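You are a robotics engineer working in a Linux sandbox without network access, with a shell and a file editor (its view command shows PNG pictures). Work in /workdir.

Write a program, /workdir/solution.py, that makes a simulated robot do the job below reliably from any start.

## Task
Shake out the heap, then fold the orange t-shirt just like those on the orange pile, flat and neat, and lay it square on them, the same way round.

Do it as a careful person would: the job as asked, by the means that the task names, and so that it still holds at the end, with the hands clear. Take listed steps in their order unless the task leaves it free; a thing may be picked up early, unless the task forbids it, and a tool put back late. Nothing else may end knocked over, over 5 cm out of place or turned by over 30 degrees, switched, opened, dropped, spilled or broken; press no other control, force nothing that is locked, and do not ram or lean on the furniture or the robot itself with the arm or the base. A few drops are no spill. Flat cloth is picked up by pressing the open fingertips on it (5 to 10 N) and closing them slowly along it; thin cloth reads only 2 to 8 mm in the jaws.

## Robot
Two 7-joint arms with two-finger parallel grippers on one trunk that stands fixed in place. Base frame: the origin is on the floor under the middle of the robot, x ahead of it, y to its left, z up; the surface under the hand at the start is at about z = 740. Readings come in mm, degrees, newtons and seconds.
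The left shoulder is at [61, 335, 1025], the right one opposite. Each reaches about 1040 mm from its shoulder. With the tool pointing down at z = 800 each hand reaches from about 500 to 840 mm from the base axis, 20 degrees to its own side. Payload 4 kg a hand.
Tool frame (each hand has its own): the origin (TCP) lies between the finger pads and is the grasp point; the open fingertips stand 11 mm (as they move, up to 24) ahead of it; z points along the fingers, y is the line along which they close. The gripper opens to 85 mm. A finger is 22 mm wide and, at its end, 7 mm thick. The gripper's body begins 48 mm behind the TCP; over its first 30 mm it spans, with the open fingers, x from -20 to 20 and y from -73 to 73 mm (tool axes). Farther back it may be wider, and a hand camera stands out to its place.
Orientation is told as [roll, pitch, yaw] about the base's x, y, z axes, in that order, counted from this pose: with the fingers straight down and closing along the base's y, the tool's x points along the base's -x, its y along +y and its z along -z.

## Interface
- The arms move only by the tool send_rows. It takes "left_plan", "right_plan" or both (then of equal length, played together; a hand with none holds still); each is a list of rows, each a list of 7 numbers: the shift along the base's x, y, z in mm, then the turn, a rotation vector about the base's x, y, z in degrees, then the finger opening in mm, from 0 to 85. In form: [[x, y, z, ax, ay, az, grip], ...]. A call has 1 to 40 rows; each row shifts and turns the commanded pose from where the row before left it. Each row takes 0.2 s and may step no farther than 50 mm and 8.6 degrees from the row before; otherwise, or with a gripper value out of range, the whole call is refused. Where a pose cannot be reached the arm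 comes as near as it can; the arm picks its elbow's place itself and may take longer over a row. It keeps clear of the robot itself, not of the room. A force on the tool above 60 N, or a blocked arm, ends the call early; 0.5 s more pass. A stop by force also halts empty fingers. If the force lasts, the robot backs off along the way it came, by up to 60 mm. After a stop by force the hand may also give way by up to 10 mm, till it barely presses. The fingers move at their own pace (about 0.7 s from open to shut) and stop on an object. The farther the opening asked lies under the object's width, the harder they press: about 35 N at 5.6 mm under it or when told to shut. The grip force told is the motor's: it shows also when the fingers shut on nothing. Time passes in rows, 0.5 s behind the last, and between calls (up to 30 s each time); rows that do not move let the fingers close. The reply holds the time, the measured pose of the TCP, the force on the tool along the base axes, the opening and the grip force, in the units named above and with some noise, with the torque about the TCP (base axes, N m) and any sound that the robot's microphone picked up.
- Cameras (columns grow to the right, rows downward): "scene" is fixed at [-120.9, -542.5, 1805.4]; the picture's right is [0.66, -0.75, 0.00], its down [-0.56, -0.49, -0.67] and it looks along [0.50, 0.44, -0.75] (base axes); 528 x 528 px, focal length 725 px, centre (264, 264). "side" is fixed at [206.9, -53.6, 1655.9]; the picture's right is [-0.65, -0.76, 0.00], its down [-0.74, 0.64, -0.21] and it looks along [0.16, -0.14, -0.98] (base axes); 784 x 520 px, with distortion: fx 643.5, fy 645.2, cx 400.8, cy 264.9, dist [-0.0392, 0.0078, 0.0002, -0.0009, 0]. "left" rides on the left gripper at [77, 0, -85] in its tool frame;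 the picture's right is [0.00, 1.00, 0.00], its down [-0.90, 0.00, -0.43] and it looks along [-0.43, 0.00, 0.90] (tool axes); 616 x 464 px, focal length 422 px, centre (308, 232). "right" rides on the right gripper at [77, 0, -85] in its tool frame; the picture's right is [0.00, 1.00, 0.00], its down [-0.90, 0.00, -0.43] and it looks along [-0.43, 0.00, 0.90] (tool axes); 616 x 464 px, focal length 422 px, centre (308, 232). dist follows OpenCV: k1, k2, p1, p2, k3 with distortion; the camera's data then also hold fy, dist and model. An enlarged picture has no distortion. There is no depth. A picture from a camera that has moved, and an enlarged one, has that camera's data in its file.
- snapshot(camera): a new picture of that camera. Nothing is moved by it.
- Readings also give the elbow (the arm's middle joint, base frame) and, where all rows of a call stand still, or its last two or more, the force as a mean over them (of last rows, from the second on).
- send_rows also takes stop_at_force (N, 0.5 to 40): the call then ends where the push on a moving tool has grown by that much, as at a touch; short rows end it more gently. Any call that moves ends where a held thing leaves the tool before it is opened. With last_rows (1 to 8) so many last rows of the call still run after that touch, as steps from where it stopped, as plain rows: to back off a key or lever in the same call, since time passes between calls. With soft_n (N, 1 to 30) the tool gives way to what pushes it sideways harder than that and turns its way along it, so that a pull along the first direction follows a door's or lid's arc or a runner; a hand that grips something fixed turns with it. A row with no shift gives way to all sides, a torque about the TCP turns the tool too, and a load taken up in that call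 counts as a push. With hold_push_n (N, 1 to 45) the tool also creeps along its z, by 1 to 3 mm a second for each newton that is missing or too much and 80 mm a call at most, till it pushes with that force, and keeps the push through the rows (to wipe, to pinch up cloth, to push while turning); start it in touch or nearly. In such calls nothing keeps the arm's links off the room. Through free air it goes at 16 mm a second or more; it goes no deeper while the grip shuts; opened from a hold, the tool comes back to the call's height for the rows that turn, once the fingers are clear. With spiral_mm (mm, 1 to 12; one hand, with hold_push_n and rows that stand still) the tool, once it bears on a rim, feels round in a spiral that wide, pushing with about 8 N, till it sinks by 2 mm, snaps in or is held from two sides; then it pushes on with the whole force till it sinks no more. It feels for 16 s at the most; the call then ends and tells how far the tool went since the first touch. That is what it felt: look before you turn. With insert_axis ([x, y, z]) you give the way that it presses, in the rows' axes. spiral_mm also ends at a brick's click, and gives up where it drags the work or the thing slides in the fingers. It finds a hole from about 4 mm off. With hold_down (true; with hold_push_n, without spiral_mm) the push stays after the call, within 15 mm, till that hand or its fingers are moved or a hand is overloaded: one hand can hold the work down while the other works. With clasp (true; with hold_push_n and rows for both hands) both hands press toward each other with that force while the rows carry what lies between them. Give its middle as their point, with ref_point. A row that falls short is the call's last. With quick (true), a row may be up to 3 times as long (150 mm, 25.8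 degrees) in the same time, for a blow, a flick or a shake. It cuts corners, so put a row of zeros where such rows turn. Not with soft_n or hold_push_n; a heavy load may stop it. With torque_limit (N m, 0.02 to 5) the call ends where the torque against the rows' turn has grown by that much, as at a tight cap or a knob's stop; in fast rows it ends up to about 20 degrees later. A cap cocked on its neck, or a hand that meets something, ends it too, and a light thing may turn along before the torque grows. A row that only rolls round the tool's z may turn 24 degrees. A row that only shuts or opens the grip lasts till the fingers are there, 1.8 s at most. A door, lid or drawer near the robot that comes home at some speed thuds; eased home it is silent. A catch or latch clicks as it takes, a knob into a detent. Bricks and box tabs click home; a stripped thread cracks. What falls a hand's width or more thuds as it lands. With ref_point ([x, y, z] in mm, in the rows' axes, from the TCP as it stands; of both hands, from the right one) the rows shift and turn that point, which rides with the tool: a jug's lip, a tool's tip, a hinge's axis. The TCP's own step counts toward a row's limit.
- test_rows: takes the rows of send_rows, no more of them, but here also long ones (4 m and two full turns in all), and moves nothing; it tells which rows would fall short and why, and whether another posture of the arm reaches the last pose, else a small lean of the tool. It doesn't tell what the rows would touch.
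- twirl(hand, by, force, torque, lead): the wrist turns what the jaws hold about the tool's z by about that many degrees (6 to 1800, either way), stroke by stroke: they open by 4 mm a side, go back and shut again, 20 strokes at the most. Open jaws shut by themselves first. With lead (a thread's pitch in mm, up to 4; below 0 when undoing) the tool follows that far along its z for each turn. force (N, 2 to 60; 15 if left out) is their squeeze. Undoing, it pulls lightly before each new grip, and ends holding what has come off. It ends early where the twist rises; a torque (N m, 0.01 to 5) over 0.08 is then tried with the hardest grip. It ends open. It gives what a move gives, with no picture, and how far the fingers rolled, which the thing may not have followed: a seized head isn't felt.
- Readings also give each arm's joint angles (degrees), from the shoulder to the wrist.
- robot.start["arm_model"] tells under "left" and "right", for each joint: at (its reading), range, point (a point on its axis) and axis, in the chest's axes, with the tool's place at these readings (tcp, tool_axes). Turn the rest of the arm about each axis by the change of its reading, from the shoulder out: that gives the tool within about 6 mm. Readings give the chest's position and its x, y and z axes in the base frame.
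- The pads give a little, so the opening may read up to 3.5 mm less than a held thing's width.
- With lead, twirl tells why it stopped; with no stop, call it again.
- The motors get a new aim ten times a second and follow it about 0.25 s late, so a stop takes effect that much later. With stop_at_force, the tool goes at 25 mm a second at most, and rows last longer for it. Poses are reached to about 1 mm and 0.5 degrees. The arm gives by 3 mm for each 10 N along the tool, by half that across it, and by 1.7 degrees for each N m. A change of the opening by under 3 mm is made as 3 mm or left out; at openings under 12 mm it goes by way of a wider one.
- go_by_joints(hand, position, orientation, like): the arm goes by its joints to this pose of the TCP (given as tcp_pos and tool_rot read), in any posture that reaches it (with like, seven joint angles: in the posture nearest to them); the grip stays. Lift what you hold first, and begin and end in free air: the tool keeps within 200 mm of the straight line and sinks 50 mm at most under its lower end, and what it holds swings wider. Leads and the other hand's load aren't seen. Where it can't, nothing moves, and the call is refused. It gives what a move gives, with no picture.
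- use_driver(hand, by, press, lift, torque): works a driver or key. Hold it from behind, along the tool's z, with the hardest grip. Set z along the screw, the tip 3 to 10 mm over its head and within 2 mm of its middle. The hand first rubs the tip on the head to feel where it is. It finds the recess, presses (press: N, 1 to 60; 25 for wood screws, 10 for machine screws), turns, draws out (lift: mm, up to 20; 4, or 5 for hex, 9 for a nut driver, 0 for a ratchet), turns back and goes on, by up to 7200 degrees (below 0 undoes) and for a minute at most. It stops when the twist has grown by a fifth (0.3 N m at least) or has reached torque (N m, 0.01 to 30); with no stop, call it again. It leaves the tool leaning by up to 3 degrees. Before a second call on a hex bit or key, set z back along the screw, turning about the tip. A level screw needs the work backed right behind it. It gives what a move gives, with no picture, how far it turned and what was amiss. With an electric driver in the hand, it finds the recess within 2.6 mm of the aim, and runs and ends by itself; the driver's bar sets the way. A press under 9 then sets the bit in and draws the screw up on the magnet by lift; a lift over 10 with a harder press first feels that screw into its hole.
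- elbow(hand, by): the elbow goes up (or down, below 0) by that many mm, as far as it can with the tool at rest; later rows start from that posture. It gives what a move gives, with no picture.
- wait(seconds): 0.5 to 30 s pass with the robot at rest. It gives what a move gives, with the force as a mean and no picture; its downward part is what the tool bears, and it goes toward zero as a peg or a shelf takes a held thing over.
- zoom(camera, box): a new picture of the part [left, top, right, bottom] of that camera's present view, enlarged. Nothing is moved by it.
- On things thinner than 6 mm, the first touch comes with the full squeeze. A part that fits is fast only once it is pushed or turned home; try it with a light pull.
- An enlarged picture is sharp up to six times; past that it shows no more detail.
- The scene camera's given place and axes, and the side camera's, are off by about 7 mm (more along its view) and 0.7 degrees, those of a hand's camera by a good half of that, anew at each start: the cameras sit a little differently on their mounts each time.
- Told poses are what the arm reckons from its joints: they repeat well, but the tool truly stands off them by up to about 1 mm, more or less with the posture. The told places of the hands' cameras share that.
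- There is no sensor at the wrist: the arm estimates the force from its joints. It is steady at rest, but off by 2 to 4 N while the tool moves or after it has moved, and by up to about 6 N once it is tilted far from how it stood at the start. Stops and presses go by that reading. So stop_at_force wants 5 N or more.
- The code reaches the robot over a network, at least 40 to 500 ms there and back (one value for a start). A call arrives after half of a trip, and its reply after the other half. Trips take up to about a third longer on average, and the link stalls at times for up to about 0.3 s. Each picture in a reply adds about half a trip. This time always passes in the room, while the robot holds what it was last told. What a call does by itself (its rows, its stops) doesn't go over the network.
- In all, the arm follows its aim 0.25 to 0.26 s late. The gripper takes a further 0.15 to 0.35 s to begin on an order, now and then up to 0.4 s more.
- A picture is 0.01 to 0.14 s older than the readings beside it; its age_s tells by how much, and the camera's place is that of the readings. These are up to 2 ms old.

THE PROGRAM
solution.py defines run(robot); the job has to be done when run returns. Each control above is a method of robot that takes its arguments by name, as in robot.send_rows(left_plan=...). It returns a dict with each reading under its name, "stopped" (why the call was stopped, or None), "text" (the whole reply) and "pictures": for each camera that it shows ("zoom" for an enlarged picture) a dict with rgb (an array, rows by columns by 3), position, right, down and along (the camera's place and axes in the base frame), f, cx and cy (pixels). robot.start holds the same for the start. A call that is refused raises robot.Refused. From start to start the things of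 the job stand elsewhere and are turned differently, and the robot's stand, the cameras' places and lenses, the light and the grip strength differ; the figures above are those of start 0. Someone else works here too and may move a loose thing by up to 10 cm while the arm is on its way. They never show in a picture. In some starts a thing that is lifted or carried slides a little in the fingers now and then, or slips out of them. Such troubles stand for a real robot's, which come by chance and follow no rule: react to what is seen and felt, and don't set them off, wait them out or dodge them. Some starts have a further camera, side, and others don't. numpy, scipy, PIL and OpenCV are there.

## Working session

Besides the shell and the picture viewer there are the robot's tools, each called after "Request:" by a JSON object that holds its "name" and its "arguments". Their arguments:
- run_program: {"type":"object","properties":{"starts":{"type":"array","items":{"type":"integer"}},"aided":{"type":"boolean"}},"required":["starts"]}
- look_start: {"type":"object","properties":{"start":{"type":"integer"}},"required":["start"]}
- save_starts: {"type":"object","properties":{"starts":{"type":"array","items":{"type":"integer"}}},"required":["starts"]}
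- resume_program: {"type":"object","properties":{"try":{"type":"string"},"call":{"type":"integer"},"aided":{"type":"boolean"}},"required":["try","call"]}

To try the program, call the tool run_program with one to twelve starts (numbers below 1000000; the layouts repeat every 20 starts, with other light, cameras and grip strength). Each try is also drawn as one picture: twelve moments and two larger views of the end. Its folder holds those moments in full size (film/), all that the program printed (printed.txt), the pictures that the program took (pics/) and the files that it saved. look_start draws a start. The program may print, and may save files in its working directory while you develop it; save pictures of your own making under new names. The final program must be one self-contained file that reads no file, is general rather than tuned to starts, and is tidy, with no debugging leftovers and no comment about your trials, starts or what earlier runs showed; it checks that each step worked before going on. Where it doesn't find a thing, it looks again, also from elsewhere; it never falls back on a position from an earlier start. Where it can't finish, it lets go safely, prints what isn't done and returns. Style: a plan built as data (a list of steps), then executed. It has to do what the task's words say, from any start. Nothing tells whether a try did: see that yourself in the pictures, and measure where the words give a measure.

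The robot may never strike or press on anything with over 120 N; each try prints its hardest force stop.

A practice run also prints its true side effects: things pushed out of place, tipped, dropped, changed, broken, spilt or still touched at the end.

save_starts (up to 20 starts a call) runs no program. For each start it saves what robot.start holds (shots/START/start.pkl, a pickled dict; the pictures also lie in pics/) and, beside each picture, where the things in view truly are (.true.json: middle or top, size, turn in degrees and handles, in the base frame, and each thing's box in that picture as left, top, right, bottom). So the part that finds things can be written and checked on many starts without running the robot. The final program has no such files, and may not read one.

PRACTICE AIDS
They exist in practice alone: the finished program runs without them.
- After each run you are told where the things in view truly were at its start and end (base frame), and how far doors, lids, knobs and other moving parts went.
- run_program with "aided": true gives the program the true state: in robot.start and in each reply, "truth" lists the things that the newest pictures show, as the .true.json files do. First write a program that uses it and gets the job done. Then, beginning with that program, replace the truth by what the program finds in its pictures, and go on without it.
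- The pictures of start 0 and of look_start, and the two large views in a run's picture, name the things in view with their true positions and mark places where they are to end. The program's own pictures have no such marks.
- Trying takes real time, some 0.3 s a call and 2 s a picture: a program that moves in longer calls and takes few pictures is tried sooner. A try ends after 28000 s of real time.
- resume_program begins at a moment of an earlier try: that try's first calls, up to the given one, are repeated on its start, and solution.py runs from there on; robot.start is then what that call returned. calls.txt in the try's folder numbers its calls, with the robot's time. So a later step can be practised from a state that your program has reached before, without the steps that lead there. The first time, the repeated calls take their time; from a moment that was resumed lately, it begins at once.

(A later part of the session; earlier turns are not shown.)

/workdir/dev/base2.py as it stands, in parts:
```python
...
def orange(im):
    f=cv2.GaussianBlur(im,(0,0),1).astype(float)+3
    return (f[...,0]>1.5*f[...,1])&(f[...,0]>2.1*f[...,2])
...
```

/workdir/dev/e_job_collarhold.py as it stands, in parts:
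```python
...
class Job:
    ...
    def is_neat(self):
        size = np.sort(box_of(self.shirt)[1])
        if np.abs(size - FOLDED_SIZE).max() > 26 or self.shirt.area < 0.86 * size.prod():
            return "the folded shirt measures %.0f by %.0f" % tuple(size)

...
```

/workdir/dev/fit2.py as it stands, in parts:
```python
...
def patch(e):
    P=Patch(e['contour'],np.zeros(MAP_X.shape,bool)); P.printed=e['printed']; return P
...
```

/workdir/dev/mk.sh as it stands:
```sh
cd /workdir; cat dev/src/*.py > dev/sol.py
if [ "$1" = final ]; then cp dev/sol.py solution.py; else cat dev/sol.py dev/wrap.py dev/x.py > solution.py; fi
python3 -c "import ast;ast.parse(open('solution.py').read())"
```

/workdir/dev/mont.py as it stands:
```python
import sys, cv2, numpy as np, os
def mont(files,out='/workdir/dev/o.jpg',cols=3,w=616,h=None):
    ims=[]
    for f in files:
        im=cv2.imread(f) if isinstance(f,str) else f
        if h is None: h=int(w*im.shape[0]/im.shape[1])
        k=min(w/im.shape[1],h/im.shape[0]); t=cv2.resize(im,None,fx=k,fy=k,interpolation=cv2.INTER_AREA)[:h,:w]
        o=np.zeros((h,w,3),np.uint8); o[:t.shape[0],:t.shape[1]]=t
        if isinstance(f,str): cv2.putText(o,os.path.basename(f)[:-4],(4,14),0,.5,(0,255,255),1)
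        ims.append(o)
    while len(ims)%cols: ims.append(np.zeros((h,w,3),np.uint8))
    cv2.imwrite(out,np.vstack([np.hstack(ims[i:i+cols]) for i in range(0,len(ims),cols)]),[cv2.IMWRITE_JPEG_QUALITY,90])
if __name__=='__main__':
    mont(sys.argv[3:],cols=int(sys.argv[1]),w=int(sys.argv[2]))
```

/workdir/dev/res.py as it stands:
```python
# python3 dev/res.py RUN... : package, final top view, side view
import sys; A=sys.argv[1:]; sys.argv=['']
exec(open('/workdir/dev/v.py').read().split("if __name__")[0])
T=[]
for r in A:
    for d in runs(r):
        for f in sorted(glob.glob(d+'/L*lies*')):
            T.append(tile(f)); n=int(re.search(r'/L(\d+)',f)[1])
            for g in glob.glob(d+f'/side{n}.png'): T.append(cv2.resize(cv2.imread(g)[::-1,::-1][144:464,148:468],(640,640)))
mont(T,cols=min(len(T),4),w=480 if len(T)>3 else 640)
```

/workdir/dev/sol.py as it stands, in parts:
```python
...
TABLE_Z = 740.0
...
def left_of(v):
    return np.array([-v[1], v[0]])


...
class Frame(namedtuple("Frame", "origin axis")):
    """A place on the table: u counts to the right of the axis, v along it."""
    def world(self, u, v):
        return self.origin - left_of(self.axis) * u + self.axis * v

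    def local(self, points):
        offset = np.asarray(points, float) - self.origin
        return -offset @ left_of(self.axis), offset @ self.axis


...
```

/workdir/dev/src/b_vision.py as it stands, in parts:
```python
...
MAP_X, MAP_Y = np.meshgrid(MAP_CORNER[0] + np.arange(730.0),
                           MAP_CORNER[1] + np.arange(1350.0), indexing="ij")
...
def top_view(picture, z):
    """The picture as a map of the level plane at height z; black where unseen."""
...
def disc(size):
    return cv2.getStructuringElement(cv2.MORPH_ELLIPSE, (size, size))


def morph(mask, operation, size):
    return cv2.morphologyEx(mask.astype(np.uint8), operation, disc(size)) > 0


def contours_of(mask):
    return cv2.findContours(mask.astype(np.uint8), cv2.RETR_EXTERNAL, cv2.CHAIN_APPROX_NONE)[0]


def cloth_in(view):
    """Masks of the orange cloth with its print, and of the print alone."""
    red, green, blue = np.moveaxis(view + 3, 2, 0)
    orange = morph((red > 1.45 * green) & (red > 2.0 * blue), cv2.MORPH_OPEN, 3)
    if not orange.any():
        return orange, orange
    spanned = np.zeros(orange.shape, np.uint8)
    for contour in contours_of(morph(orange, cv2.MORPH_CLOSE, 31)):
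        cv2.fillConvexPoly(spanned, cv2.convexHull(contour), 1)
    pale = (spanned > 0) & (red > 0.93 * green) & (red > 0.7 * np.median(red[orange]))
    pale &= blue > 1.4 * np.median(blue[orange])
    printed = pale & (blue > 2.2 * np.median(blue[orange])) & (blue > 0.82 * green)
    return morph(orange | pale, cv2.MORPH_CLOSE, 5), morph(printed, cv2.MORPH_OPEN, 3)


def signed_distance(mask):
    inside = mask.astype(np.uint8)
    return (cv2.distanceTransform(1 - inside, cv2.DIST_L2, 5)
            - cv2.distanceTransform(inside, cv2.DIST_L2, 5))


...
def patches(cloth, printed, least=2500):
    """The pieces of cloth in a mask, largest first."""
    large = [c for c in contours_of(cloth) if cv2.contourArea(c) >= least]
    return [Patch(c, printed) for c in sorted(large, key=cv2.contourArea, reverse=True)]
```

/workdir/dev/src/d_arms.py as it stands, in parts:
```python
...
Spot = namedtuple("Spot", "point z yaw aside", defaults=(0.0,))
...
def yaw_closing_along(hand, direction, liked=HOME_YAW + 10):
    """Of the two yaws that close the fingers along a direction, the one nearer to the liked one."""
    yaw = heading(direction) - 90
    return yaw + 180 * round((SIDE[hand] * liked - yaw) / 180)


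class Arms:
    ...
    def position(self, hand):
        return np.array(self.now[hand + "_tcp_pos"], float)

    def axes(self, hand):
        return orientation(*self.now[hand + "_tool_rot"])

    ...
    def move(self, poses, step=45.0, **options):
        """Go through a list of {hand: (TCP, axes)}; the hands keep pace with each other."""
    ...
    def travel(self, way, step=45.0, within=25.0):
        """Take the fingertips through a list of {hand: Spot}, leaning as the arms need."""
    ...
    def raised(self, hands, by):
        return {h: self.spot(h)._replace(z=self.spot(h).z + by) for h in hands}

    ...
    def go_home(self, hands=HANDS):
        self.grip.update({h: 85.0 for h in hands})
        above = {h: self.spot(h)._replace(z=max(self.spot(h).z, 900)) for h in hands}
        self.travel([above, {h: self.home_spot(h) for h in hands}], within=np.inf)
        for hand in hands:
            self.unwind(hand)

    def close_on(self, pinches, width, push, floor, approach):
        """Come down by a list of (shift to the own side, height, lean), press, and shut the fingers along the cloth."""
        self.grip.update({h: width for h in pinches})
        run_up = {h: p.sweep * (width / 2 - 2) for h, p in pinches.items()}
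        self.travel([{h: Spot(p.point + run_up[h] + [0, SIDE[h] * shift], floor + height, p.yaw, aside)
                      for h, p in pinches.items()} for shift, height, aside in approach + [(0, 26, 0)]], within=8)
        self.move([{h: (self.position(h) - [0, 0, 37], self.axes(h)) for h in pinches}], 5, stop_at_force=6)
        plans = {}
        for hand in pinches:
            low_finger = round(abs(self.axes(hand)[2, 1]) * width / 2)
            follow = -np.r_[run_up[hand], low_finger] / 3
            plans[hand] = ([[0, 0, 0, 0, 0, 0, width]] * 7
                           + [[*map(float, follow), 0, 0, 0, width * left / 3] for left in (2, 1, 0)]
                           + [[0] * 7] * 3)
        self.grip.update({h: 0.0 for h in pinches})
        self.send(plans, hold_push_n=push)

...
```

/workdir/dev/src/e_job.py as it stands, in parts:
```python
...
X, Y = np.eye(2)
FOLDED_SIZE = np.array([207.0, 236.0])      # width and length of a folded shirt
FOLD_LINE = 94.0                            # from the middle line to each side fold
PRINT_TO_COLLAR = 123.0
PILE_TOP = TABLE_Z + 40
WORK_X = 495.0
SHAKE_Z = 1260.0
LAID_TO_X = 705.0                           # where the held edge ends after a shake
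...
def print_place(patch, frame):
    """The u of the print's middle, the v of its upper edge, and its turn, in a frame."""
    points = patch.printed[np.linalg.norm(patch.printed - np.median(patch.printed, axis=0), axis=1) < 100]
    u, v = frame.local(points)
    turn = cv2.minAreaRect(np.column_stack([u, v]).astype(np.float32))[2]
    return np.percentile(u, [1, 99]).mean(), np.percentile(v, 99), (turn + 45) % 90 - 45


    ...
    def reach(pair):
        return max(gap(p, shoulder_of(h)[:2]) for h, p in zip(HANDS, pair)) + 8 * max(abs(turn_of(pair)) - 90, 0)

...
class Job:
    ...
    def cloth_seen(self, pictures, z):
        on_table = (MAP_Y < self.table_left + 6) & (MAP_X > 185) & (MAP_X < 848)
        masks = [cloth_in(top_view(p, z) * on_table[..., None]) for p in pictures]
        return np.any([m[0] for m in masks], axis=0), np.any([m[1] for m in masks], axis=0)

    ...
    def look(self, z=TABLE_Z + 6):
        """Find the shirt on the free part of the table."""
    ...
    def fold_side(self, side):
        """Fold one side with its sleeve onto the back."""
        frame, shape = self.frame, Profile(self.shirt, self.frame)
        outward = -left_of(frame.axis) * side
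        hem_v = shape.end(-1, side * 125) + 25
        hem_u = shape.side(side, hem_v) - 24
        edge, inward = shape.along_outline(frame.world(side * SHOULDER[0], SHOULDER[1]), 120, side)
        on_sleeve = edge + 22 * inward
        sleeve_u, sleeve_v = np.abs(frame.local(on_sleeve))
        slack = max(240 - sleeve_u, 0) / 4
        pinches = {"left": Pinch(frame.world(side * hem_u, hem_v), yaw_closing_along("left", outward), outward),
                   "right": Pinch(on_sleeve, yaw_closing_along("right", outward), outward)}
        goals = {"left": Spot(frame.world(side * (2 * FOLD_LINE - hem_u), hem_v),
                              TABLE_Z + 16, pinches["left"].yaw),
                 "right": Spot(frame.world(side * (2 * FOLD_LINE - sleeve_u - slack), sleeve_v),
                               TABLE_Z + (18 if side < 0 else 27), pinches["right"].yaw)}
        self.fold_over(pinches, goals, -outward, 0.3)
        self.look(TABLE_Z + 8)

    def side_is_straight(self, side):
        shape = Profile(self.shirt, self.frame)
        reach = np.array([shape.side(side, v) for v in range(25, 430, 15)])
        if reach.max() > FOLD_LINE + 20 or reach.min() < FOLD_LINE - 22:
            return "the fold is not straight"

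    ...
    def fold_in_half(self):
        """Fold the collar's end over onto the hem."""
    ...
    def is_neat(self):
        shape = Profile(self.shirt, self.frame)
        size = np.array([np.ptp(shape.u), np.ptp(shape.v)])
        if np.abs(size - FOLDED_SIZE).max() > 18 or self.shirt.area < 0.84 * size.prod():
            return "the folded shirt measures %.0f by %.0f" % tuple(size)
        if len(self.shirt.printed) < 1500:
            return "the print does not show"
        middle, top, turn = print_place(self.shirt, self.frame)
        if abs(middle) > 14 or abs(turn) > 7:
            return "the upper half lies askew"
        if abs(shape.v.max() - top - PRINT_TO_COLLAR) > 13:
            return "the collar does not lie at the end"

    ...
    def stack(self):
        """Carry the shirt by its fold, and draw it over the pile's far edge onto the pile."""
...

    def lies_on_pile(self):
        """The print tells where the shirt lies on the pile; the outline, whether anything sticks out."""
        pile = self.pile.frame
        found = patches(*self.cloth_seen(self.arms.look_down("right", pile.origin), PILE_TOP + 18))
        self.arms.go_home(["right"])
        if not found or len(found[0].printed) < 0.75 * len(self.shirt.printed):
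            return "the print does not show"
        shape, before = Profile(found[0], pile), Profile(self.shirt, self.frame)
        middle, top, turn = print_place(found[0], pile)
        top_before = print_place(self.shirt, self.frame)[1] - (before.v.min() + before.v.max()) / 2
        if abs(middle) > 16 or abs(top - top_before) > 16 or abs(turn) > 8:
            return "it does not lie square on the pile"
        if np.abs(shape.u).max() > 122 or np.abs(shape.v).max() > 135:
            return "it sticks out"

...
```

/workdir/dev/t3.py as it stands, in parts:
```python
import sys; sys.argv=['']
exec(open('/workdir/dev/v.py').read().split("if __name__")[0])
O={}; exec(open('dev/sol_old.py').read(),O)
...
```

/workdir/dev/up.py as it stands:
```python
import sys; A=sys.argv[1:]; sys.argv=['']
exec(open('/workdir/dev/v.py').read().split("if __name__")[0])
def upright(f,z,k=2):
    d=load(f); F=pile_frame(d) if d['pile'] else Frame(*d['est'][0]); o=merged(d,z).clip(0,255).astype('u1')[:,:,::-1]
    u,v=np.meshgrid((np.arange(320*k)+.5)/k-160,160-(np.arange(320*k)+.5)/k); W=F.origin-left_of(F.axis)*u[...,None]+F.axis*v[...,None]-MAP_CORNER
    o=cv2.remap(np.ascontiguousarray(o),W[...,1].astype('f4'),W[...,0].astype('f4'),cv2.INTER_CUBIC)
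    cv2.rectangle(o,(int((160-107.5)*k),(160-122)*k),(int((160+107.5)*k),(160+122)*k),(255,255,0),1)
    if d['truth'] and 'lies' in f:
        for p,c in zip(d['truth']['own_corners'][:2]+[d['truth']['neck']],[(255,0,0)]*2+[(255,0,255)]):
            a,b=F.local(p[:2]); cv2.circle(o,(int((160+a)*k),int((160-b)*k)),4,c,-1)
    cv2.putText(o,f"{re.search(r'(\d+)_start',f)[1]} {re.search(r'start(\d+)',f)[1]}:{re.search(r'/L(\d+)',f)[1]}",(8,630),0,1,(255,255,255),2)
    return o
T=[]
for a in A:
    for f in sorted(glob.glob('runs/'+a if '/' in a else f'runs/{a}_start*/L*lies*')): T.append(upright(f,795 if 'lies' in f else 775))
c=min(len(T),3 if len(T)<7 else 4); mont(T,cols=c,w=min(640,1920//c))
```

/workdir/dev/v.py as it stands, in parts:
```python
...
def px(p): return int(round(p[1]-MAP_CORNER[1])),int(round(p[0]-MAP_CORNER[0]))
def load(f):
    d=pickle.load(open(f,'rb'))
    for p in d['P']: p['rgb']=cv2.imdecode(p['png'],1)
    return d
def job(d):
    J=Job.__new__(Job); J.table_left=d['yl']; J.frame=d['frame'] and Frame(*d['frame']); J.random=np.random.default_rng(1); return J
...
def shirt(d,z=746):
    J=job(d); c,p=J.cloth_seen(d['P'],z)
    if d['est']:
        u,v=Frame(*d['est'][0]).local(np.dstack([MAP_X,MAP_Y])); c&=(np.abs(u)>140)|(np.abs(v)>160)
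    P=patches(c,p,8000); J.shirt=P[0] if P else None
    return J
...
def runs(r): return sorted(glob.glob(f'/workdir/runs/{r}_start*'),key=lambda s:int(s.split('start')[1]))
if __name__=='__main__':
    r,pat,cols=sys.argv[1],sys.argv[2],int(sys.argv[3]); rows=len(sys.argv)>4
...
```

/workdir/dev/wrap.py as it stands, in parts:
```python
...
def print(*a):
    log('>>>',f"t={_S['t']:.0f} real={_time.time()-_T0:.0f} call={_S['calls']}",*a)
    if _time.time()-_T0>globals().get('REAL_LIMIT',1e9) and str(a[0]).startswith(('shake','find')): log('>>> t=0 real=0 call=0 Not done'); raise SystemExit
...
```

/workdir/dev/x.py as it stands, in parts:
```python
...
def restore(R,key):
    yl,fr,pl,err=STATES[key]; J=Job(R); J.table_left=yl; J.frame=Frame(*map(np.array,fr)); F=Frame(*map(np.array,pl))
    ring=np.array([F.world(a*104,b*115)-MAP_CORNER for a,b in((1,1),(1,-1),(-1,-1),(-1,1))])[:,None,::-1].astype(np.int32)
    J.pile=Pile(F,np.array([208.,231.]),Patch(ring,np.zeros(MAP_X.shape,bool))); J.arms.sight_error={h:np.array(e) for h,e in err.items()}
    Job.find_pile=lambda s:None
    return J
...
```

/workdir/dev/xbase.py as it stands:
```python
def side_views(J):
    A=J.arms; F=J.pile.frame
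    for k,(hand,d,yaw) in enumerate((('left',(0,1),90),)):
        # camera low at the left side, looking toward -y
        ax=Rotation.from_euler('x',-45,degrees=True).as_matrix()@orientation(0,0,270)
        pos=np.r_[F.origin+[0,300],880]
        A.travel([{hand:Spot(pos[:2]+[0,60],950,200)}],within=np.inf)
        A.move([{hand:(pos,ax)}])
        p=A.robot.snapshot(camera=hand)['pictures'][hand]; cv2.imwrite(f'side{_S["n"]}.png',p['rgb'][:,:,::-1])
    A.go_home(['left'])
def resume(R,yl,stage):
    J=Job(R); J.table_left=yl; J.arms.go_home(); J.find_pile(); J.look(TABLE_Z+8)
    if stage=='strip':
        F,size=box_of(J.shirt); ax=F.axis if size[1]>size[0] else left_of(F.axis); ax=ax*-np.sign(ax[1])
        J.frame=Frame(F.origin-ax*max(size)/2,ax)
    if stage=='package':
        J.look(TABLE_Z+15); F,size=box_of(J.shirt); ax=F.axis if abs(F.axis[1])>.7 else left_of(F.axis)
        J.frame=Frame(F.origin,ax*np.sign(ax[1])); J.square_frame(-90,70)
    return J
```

```bash
cd /workdir; python3 - <<'E'
p='dev/src/b_vision.py'; s=open(p).read()
a=s.index("    spanned = np.zeros(orange.shape"); b=s.index("def signed_distance")
s=s[:a]+'''    closed, spanned = morph(orange, cv2.MORPH_CLOSE, 31), np.zeros(orange.shape, np.uint8)
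    for contour in contours_of(closed):
        cv2.fillConvexPoly(spanned, cv2.convexHull(contour), 1)
    cloth_red, cloth_blue = np.median(red[orange]), np.median(blue[orange])
    pale = (spanned > 0) & (red > 0.9 * green) & (red > 0.7 * cloth_red) & (blue > 2.2 * cloth_blue)
    white = morph(pale & (blue > 0.85 * cloth_red) & (red > 0.97 * green), cv2.MORPH_OPEN, 3)
    pale &= closed | morph(white, cv2.MORPH_DILATE, 13)
    return morph(orange | pale, cv2.MORPH_CLOSE, 7), morph(pale, cv2.MORPH_OPEN, 3)


'''+s[b:]
open(p,'w').write(s)
E
bash dev/mk.sh; python3 dev/t3.py | grep -v find_table
```

```text
/032_start20/L02_find_pile.pkl area 42872 44652 print 5904 9870 [ 1. -1.] 0.6 [207.7 230.4] 0.93
032_start20/L08_find_shirt.pkl area 29215 29700 print 1430 1655
2_start20/L23_fold_in_half.pkl area 42279 45616 print 6464 9876
/032_start20/L24_find_pile.pkl area 42868 44666 print 5725 9699 [1. 1.] 0.0 [208.  230.2] 0.93
2_start20/L25_lies_on_pile.pkl area 50825 53587 print 5727 8944
/032_start21/L02_find_pile.pkl area 44448 46109 print 6489 10176 [4. 6.] -1.8 [211.5 234.4] 0.93
/032_start21/L03_find_pile.pkl area 44259 46038 print 6523 10337 [6. 5.] -0.2 [210.3 235.1] 0.93
/032_start22/L02_find_pile.pkl area 44323 45844 print 6680 10223 [ 2. -1.] -1.4 [210.4 234.3] 0.93
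/032_start22/L03_find_pile.pkl area 43745 45320 print 6721 10350 [ 2. -2.] -0.3 [209.9 232. ] 0.93
032_start22/L09_find_shirt.pkl area 28613 29154 print 3057 3288
2_start22/L16_fold_in_half.pkl area 41256 44276 print 6132 8691
/032_start22/L17_find_pile.pkl area 43735 45327 print 6592 10180 [2. 1.] -0.4 [209.6 232.1] 0.93
2_start22/L18_lies_on_pile.pkl area 52687 55164 print 7287 9695
032_start22/L20_find_shirt.pkl area 58365 61261 print 4729 8923
/032_start23/L02_find_pile.pkl area 43615 45189 print 6753 10331 [ 2. -2.] -1.2 [209.3 232. ] 0.93
/032_start23/L03_find_pile.pkl area 43376 44996 print 6523 10166 [ 2. -2.] -0.6 [208.8 231.2] 0.93
032_start23/L09_find_shirt.pkl area 29200 29640 print 503 664
2_start23/L18_fold_in_half.pkl area 40577 43422 print 6205 9540
/032_start23/L19_find_pile.pkl area 43431 45066 print 6577 10196 [1. 1.] -0.4 [208.7 231.7] 0.93
2_start23/L20_lies_on_pile.pkl area 49309 51474 print 6893 9046
/032_start25/L02_find_pile.pkl area 44518 45973 print 6626 10055 [ 1. -4.] -0.8 [209.5 235.5] 0.93
/032_start25/L03_find_pile.pkl area 43538 45105 print 6422 9954 [ 1. -6.] -0.2 [208.9 231.4] 0.93
2_start25/L17_fold_in_half.pkl area 40072 41902 print 6576 8314
2_start25/L25_fold_in_half.pkl area 39109 42071 print 6592 9451
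/032_start26/L02_find_pile.pkl area 45137 46643 print 6869 10470 [ 4. -1.] -0.5 [211.7 236.1] 0.93
2_start26/L19_fold_in_half.pkl area 43870 45056 print 6220 7336
/032_start26/L20_find_pile.pkl area 45017 46534 print 6766 10426 [1. 0.] -0.5 [211.6 235.7] 0.93
2_start26/L21_lies_on_pile.pkl area 56203 57589 print 5735 7199
032_start26/L23_find_shirt.pkl area 57801 59601 print 5657 7286
032_start26/L25_find_shirt.pkl area 49955 50344 print 4957 5123
/032_start29/L02_find_pile.pkl area 45854 46749 print 9656 10908 [-3.  9.] 0.6 [211.8 236.7] 0.93
/032_start30/L02_find_pile.pkl area 45906 47500 print 6863 10485 [3. 0.] -1.1 [213.9 237.6] 0.93
/032_start30/L03_find_pile.pkl area 45182 46841 print 6780 10594 [ 3. -0.] -0.0 [212.6 236.2] 0.93
032_start30/L09_find_shirt.pkl area 28702 29086 print 322 423
2_start30/L21_fold_in_half.pkl area 45026 47390 print 6304 8238
/032_start30/L22_find_pile.pkl area 45135 46794 print 6778 10541 [1. 0.] 0.1 [212.9 236.2] 0.93
2_start30/L23_lies_on_pile.pkl area 57646 59140 print 6858 8307
032_start30/L25_find_shirt.pkl area 55936 57431 print 5520 7697
032_start30/L27_find_shirt.pkl area 55138 55892 print 3210 4344
/032_start32/L02_find_pile.pkl area 43152 44503 print 6525 9718 [-0.  3.] -2.8 [207.2 230. ] 0.93
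/032_start32/L03_find_pile.pkl area 42577 44013 print 6411 9759 [1. 1.] -2.2 [207.  228.5] 0.93
032_start32/L09_find_shirt.pkl area 28722 28927 print 1491 1686
2_start32/L16_fold_in_half.pkl area 41878 43671 print 5739 7575
/032_start32/L17_find_pile.pkl area 42624 44052 print 6430 9808 [0. 3.] -1.7 [206.7 229. ] 0.93
2_start32/L18_lies_on_pile.pkl area 49865 51681 print 6762 8617
032_start32/L20_find_shirt.pkl area 51999 52681 print 4414 6950
032_start32/L22_find_shirt.pkl area 36367 37135 print 3256 4030
/032_start33/L02_find_pile.pkl area 34581 44697 print 875 9822 [-4.  3.] -1.3 [207.9 230.5] 0.93
/032_start33/L03_find_pile.pkl area 34990 45097 print 540 9305 [-8.  7.] -2.6 [210.8 233.1] 0.92
/032_start33/L04_find_pile.pkl area 41471 44305 print 921 9753 [-1.  2.] -0.1 [207.1 230.6] 0.93
/032_start33/L05_find_pile.pkl area 42042 44669 print 871 9758 [-4.  3.] -1.3 [207.9 230.3] 0.93
032_start33/L11_find_shirt.pkl area 28784 29424 print 1416 1662
2_start33/L18_fold_in_half.pkl area 43303 45482 print 5699 7360
/032_start33/L19_find_pile.pkl area 34685 44629 print 972 9718 [ 5. -5.] -1.3 [207.4 230.3] 0.93
/032_start33/L20_find_pile.pkl area 34599 44665 print 956 9769 [ 5. -5.] -1.3 [207.5 230.5] 0.93
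/032_start33/L21_find_pile.pkl area 35187 45188 print 657 9396 [ 1. -1.] -2.5 [211.  233.5] 0.92
/032_start33/L22_find_pile.pkl area 41426 44297 print 862 9532 [ 7. -5.] -0.2 [207.1 230.5] 0.93
/032_start33/L23_find_pile.pkl area 34577 44622 print 974 9869 [ 5. -5.] -1.3 [207.6 230.4] 0.93
2_start33/L24_lies_on_pile.pkl area 53601 57169 print 4091 8073
032_start33/L26_find_shirt.pkl area 53228 54801 print 3686 6798
s/032_start33/L31_lay_flat.pkl area 95153 96574 print 117 772
/032_start36/L02_find_pile.pkl area 43492 44959 print 6530 9988 [-0.  1.] 1.5 [208.3 231.2] 0.93
/032_start36/L03_find_pile.pkl area 43750 45068 print 6440 9785 [-1.  2.] 0.4 [208.5 231.5] 0.93
2_start36/L26_fold_in_half.pkl area 39557 42666 print 6385 9204
/032_start39/L02_find_pile.pkl area 42413 44093 print 6453 10059 [3. 4.] 0.9 [206.1 229. ] 0.93
/032_start39/L03_find_pile.pkl area 42713 44365 print 6426 9977 [2. 5.] 0.3 [207.1 229.8] 0.93
2_start39/L20_fold_in_half.pkl area 41877 44483 print 6755 9408
/032_start39/L21_find_pile.pkl area 42635 44309 print 6436 10017 [1. 2.] 0.3 [206.8 229.8] 0.93
2_start39/L22_lies_on_pile.pkl area 51121 53977 print 6842 9556
```

```bash
cd /workdir; python3 - <<'E'
p='dev/src/e_job.py'; s=open(p).read()
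s=s.replace('''FOLD_LINE = 94.0                            # from the middle line to each side fold
''','''HEM_FOLD, SLEEVE_FOLD = 94.0, 86.0          # from the middle line to each side fold; the shoulders spread later
''')
s=s.replace("(2 * FOLD_LINE - hem_u)","(2 * HEM_FOLD - hem_u)").replace("(2 * FOLD_LINE - sleeve_u","(2 * SLEEVE_FOLD - sleeve_u")
s=s.replace("reach.max() > FOLD_LINE + 20 or reach.min() < FOLD_LINE - 22","reach.max() > HEM_FOLD + 18 or reach.min() < SLEEVE_FOLD - 18")
s=s.replace("FOLDED_SIZE = np.array([207.0, 236.0])      # width and length of a folded shirt","FOLDED_SIZE = np.array([198.0, 236.0])      # width and length of a folded shirt")
s=s.replace("self.shirt.area < 0.84 * size.prod()","self.shirt.area < 0.86 * size.prod()")
s=s.replace('''    def lies_on_pile(self):''','''    def pat(self):
        """Press down the ridge that the pinches have left."""
        pile = self.pile.frame
        yaw = yaw_closing_along("right", left_of(pile.axis))
        for u in (-40, 40):
            above = Spot(pile.world(u, -RIDGE), PILE_TOP + 60, yaw)
            self.arms.travel([self.arms.raised(["right"], 55), {"right": above}])
            self.arms.sink(["right"], 68)
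        self.arms.go_home(["right"])

    def lies_on_pile(self):''')
s=s.replace("PILE_TOP = TABLE_Z + 40\n","PILE_TOP = TABLE_Z + 40\nRIDGE = 78.0                                # from the pile's middle to where the shirt is held\n")
s=s.replace('''        if not found or len(found[0].printed) < 0.75 * len(self.shirt.printed):
''','''        if not found or found[0].area < 0.95 * self.pile.patch.area:
            return "the pile has not grown"
        if len(found[0].printed) < 0.75 * len(self.shirt.printed):
''')
open(p,'w').write(s)
p='dev/src/d_arms.py'; s=open(p).read()
s=s.replace('''        self.move([{h: (self.position(h) - [0, 0, 37], self.axes(h)) for h in pinches}], 5, stop_at_force=6)
''','''        self.sink(pinches, 37)
''')
s=s.replace('''    def close_on(self''','''    def sink(self, hands, by):
        """Go straight down until the fingertips touch."""
        self.move([{h: (self.position(h) - [0, 0, by], self.axes(h)) for h in hands}], 5, stop_at_force=6)

    def close_on(self''')
open(p,'w').write(s)
E
cat dev/xstate.py dev/xbase.py > dev/x.py; cat >> dev/x.py <<'E'
def _run(R):
    J=restore(R,431.8); J.look(TABLE_Z+8); J.fold_in_half(); print('neat',J.is_neat())
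    J.stack(); print('pile',J.lies_on_pile()); side_views(J); J.pat(); print('pile',J.lies_on_pile()); side_views(J)
E
bash dev/mk.sh
```

```text
(no output)
```

Request:
{"name": "resume_program", "arguments": {"try": "032_start32", "call": 166, "aided": true}}

```text
start 32: the program ran to its end; ended at 594 s after 53 calls; force stops 0; side effects: none; picture: runs/035_start32/film.png
truly, at the start (base frame, mm): orange t-shirt middle [418.0, -38.0, 775.0], its own corners (two of the hem, then the upper outer ends) [[499.0, -42.0, 742.0], [423.0, -61.0, 741.0], [401.0, 60.0, 741.0], [479.0, -111.0, 743.0]], the middle of its top edge [327.0, 15.0, 741.0], 17% lying open; folded orange t-shirt middle [383.0, -469.0, 771.0], turned -85.0 degrees; folded orange t-shirt middle [395.0, -461.0, 750.0], turned -88.0 degrees
truly, at the end (base frame, mm): orange t-shirt middle [380.0, -466.0, 794.0], its own corners (two of the hem, then the upper outer ends) [[480.0, -457.0, 793.0], [486.0, -497.0, 785.0], [429.0, -408.0, 800.0], [395.0, -496.0, 788.0]], the middle of its top edge [499.0, -449.0, 798.0], 26% lying open; folded orange t-shirt middle [383.0, -469.0, 771.0], turned -85.0 degrees; folded orange t-shirt middle [395.0, -461.0, 750.0], turned -88.0 degrees; yellow plug middle [439.0, -849.0, 745.0], turned -90.0 degrees
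truly, parts that move: door lever turns from 0 (shut) to 40 (open) degrees: -0 at the start, -0 to -0 on the way, -0 at the end
t 593.4
```

```bash
cd /workdir; python3 dev/m.py 035; grep ">>>\|pat" runs/035*/log.txt | cut -c1-200; python3 dev/res.py 035
```

```text
32:02 PACK 197x228 fill 0.95 v[-110,118] print [11. -2.  1.] w [196, 194, 187] | hem v[106. 102.] neck [ -0. 117.] c[-4. -2.] top 786.0
32:03 PILE seen u[-109,98] v[-111,126] print [ 5. -2.  4.] | est-true [1. 1.] -2.2 | corners u[-100.   94.   91.  -78.] v[-104. -109.  108.  120.] c[-3. -3.] hem u,v[ -4.  37.  99. 101.] neck [-10. 118.] top 826.0
32:04 PILE seen u[-109,98] v[-113,126] print [ 5. -3.  2.] | est-true [1. 1.] -2.2 | corners u[-100.   95.   92.  -78.] v[-107. -109.  107.  120.] c[-3. -3.] hem u,v[ -4.  37.  98. 100.] neck [-10. 117.] top 826.0
>>> t=484 real=92 call=19 neat None
>>> t=534 real=215 call=34 pile the pile has not grown
#39  travel<pat t=553.2 r=223  | r [ 303 -434  862] [   0    0 -177] F[1.7, -1.0, -0.2] w85.3 j[ -7  13  20 135  -8  34  36] 
#40  sink<pat t=557.0 r=230  | r [ 304 -434  801] [   0    0 -177] F[0.9, -1.8, 2.0] w85.3 j[-14  24  12 139 -17  19  44] 
#41  travel<pat t=558.8 r=236  | r [ 308 -513  861] [   0    0 -177] F[-0.1, 0.8, 0.2] w85.3 j[-20  18  20 128 -10  36  51] 
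#42  sink<pat t=562.6 r=244  | r [ 308 -514  800] [   0    0 -177] F[1.3, 1.1, 4.5] w85.3 j[-25  27  15 132 -16  23  56] 
#43  travel<go_home<pat t=566.0 r=249  | r [ 400 -500 1021] [   0    0 -110] F[-0.5, 1.1, -0.4] w85.3 j[-19  12  10  98  -2  70  99] 
>>> t=577 real=255 call=49 pile the pile has not grown
```

View /workdir/dev/o.jpg

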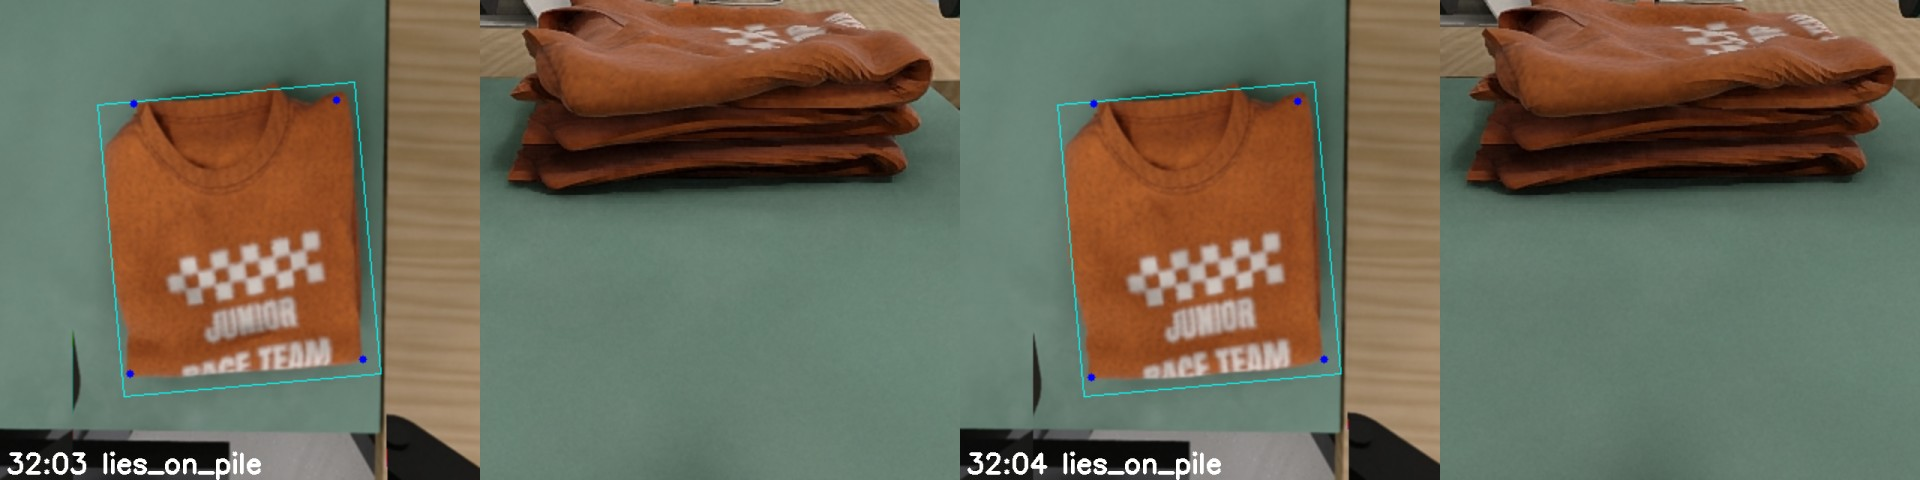

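```bash
cd /workdir; python3 - <<'E'
import cv2,numpy as np
T=[cv2.resize(cv2.imread(f'runs/035_start32/side{n}.png')[::-1,::-1][70:300,130:490],None,fx=2.6,fy=2.6,interpolation=cv2.INTER_CUBIC) for n in (3,4)]
cv2.imwrite('dev/o.jpg',np.hstack(T))
E
```

```text
(no output)
```

View /workdir/dev/o.jpg

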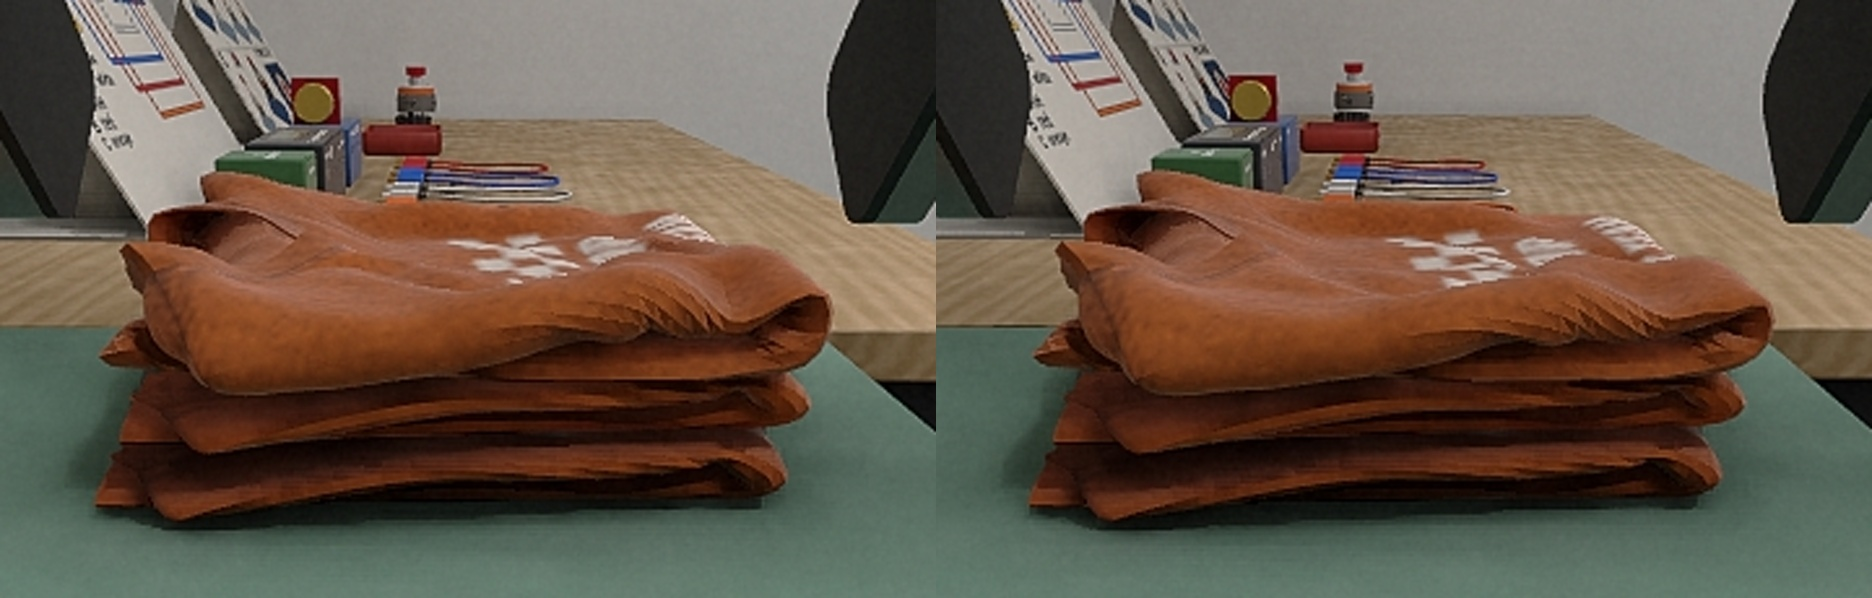

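```bash
cd /workdir; cat dev/xstate.py dev/xbase.py > dev/x.py; cat >> dev/x.py <<'E'
def pats(J,places,width,along):
    pile=J.pile.frame; yaw=yaw_closing_along('right',along); J.arms.grip['right']=width
    for u,v in places:
        J.arms.travel([J.arms.raised(['right'],55),{'right':Spot(pile.world(u,v),PILE_TOP+60,yaw)}]); J.arms.sink(['right'],68)
    J.arms.go_home(['right'])
def _run(R):
    J=restore(R,431.8); J.look(TABLE_Z+8); J.fold_in_half(); print('neat',J.is_neat())
    J.stack(); print('pile',J.lies_on_pile()); side_views(J)
    pats(J,[(-85,55),(85,55),(-85,-50),(85,-50)],60,J.pile.frame.axis); print('pile',J.lies_on_pile()); side_views(J)
    pats(J,[(0,90),(0,20),(0,-75)],85,left_of(J.pile.frame.axis)); print('pile',J.lies_on_pile()); side_views(J)
E
bash dev/mk.sh; cat > dev/sv.py <<'E'
import sys; A=sys.argv[1:]; sys.argv=['','nothing']
exec(open('/workdir/dev/up.py').read().split("T=[]")[0].replace("A=sys.argv[1:]; ",""))
T=[];S=[]
for a in A:
  for f in sorted(glob.glob(f'runs/{a}_start*/L*lies*')):
    T.append(upright(f,795)); n=int(re.search(r'/L(\d+)',f)[1])
    S.append(cv2.resize(cv2.imread(f.rsplit('/',1)[0]+f'/side{n}.png')[::-1,::-1][100:290,150:470],None,fx=2,fy=2,interpolation=cv2.INTER_CUBIC))
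cv2.imwrite('dev/o.jpg',np.vstack([np.hstack(T),np.hstack(S)]))
E
```

```text
(no output)
```

Request:
{"name": "resume_program", "arguments": {"try": "032_start32", "call": 166, "aided": true}}

```text
start 32: the program ran to its end; ended at 656 s after 74 calls; force stops 0; side effects: none; picture: runs/036_start32/film.png
truly, at the start (base frame, mm): orange t-shirt middle [418.0, -38.0, 775.0], its own corners (two of the hem, then the upper outer ends) [[499.0, -42.0, 742.0], [423.0, -61.0, 741.0], [401.0, 60.0, 741.0], [479.0, -111.0, 743.0]], the middle of its top edge [327.0, 15.0, 741.0], 17% lying open; folded orange t-shirt middle [383.0, -469.0, 771.0], turned -85.0 degrees; folded orange t-shirt middle [395.0, -461.0, 750.0], turned -88.0 degrees
truly, at the end (base frame, mm): orange t-shirt middle [380.0, -466.0, 792.0], its own corners (two of the hem, then the upper outer ends) [[486.0, -452.0, 787.0], [488.0, -495.0, 785.0], [444.0, -422.0, 796.0], [399.0, -485.0, 786.0]], the middle of its top edge [499.0, -440.0, 786.0], 27% lying open; folded orange t-shirt middle [383.0, -469.0, 771.0], turned -85.0 degrees; folded orange t-shirt middle [395.0, -461.0, 750.0], turned -88.0 degrees; yellow plug middle [439.0, -849.0, 745.0], turned -90.0 degrees
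truly, parts that move: door lever turns from 0 (shut) to 40 (open) degrees: -0 at the start, -0 to -0 on the way, -0 at the end
t 655.4
```

```bash
cd /workdir; python3 dev/m.py 036; python3 dev/sv.py 036
```

```text
32:02 PACK 199x234 fill 0.93 v[-112,122] print [10. -2.  4.] w [196, 198, 193] | hem v[105. 101.] neck [ -4. 118.] c[-3. -3.] top 780.0
32:03 PILE seen u[-113,101] v[-113,128] print [ 4. -3.  6.] | est-true [1. 1.] -2.2 | corners u[-101.   92.  105. -108.] v[-104. -109.  109.   95.] c[-2. -3.] hem u,v[-10.  35. 106. 102.] neck [-18. 119.] top 818.0
32:04 PILE seen u[-116,102] v[-114,127] print [ 2. -3.  5.] | est-true [1. 1.] -2.2 | corners u[-101.   93.  105. -112.] v[-107. -108.  109.   92.] c[-3. -3.] hem u,v[ -9.  35. 105. 101.] neck [-19. 117.] top 814.0
32:05 PILE seen u[-115,102] v[-115,127] print [ 2. -3.  5.] | est-true [1. 1.] -2.2 | corners u[-101.   93.  105. -112.] v[-109. -108.  109.   93.] c[-3. -3.] hem u,v[ -8.  35. 104. 102.] neck [-19. 118.] top 811.0
```

View /workdir/dev/o.jpg

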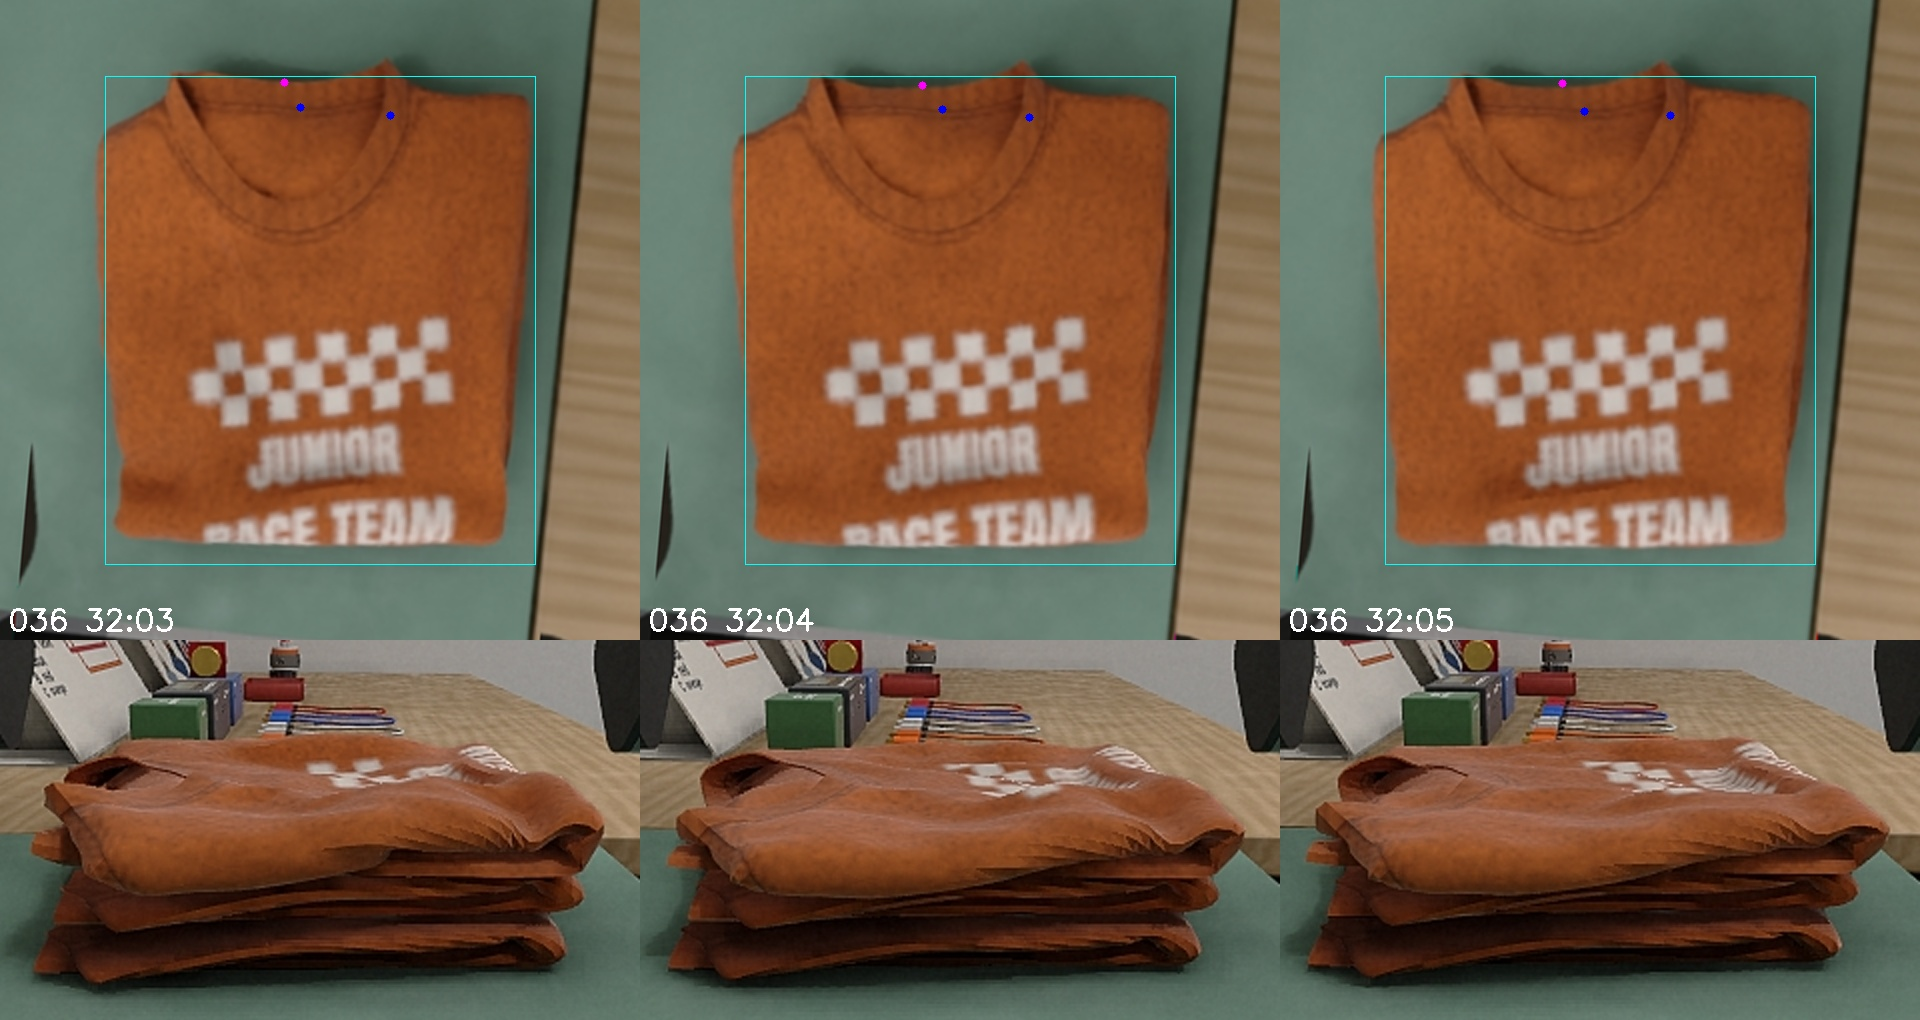

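```bash
cd /workdir; cat > dev/t4.py <<'E'
import sys; A=sys.argv[1:]; sys.argv=['']
exec(open('/workdir/dev/v.py').read().split("if __name__")[0])
T=[]
for r in A:
  for dd in runs(r):
    for f in sorted(glob.glob(dd+'/L*lies*')):
        d=load(f); J=job(d); F=Frame(*d['est'][0]); c,p=J.cloth_seen(d['P'],798); P=patches(c,p)[0]
        view=top_view(d['P'][0],798); mid,top,turn=print_place(P,F); u,v=F.local(np.dstack([MAP_X,MAP_Y]))
        red=cv2.GaussianBlur(view[...,0],(0,0),1.2); dark=1-red/cv2.morphologyEx(red,cv2.MORPH_CLOSE,disc(15)).clip(1)
        zone=(P.distance<-12)&~morph(p,cv2.MORPH_DILATE,15)&~morph(morph(p,cv2.MORPH_CLOSE,25),cv2.MORPH_DILATE,9)&(v>top-60)&(v<top+80)&(np.abs(u)<85)&(np.hypot((u+8)/85,(v-top-115)/88)>1)
        s=[int((dark[zone]>t).sum()) for t in(.06,.1,.15)]; print(f[-36:],s)
        o=view.clip(0,255).astype('u1')[:,:,::-1].copy(); o[zone&(dark>.06)]=(0,255,255); o[zone&(dark>.1)]=(255,0,0); cv2.drawContours(o,cv2.findContours(zone.astype('u1'),cv2.RETR_LIST,cv2.CHAIN_APPROX_NONE)[0],-1,(0,255,0),1)
        o=np.pad(o,((200,200),(200,200),(0,0))); a,b=px(F.origin); o=cv2.resize(o[b+40:b+360,a+40:a+360][::-1,::-1],(480,480)); cv2.putText(o,f"{r} {re.search(r'start(\d+)',f)[1]} {s}",(5,25),0,.8,(255,255,255),2); T.append(o)
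mont(T,cols=5,w=384)
E
python3 dev/t4.py 032 033 034 035 036
```

```text
uns/032_start20/L25_lies_on_pile.pkl [23, 0, 0]
uns/032_start22/L18_lies_on_pile.pkl [96, 0, 0]
uns/032_start23/L20_lies_on_pile.pkl [64, 10, 0]
uns/032_start26/L21_lies_on_pile.pkl [546, 306, 71]
uns/032_start30/L23_lies_on_pile.pkl [269, 4, 0]
uns/032_start32/L18_lies_on_pile.pkl [119, 1, 0]
uns/032_start33/L24_lies_on_pile.pkl [797, 267, 143]
uns/032_start39/L22_lies_on_pile.pkl [211, 0, 0]
uns/033_start32/L03_lies_on_pile.pkl [90, 0, 0]
uns/034_start32/L03_lies_on_pile.pkl [90, 1, 0]
uns/035_start32/L03_lies_on_pile.pkl [157, 6, 0]
uns/035_start32/L04_lies_on_pile.pkl [181, 0, 0]
uns/036_start32/L03_lies_on_pile.pkl [77, 0, 0]
uns/036_start32/L04_lies_on_pile.pkl [80, 0, 0]
uns/036_start32/L05_lies_on_pile.pkl [145, 0, 0]
```

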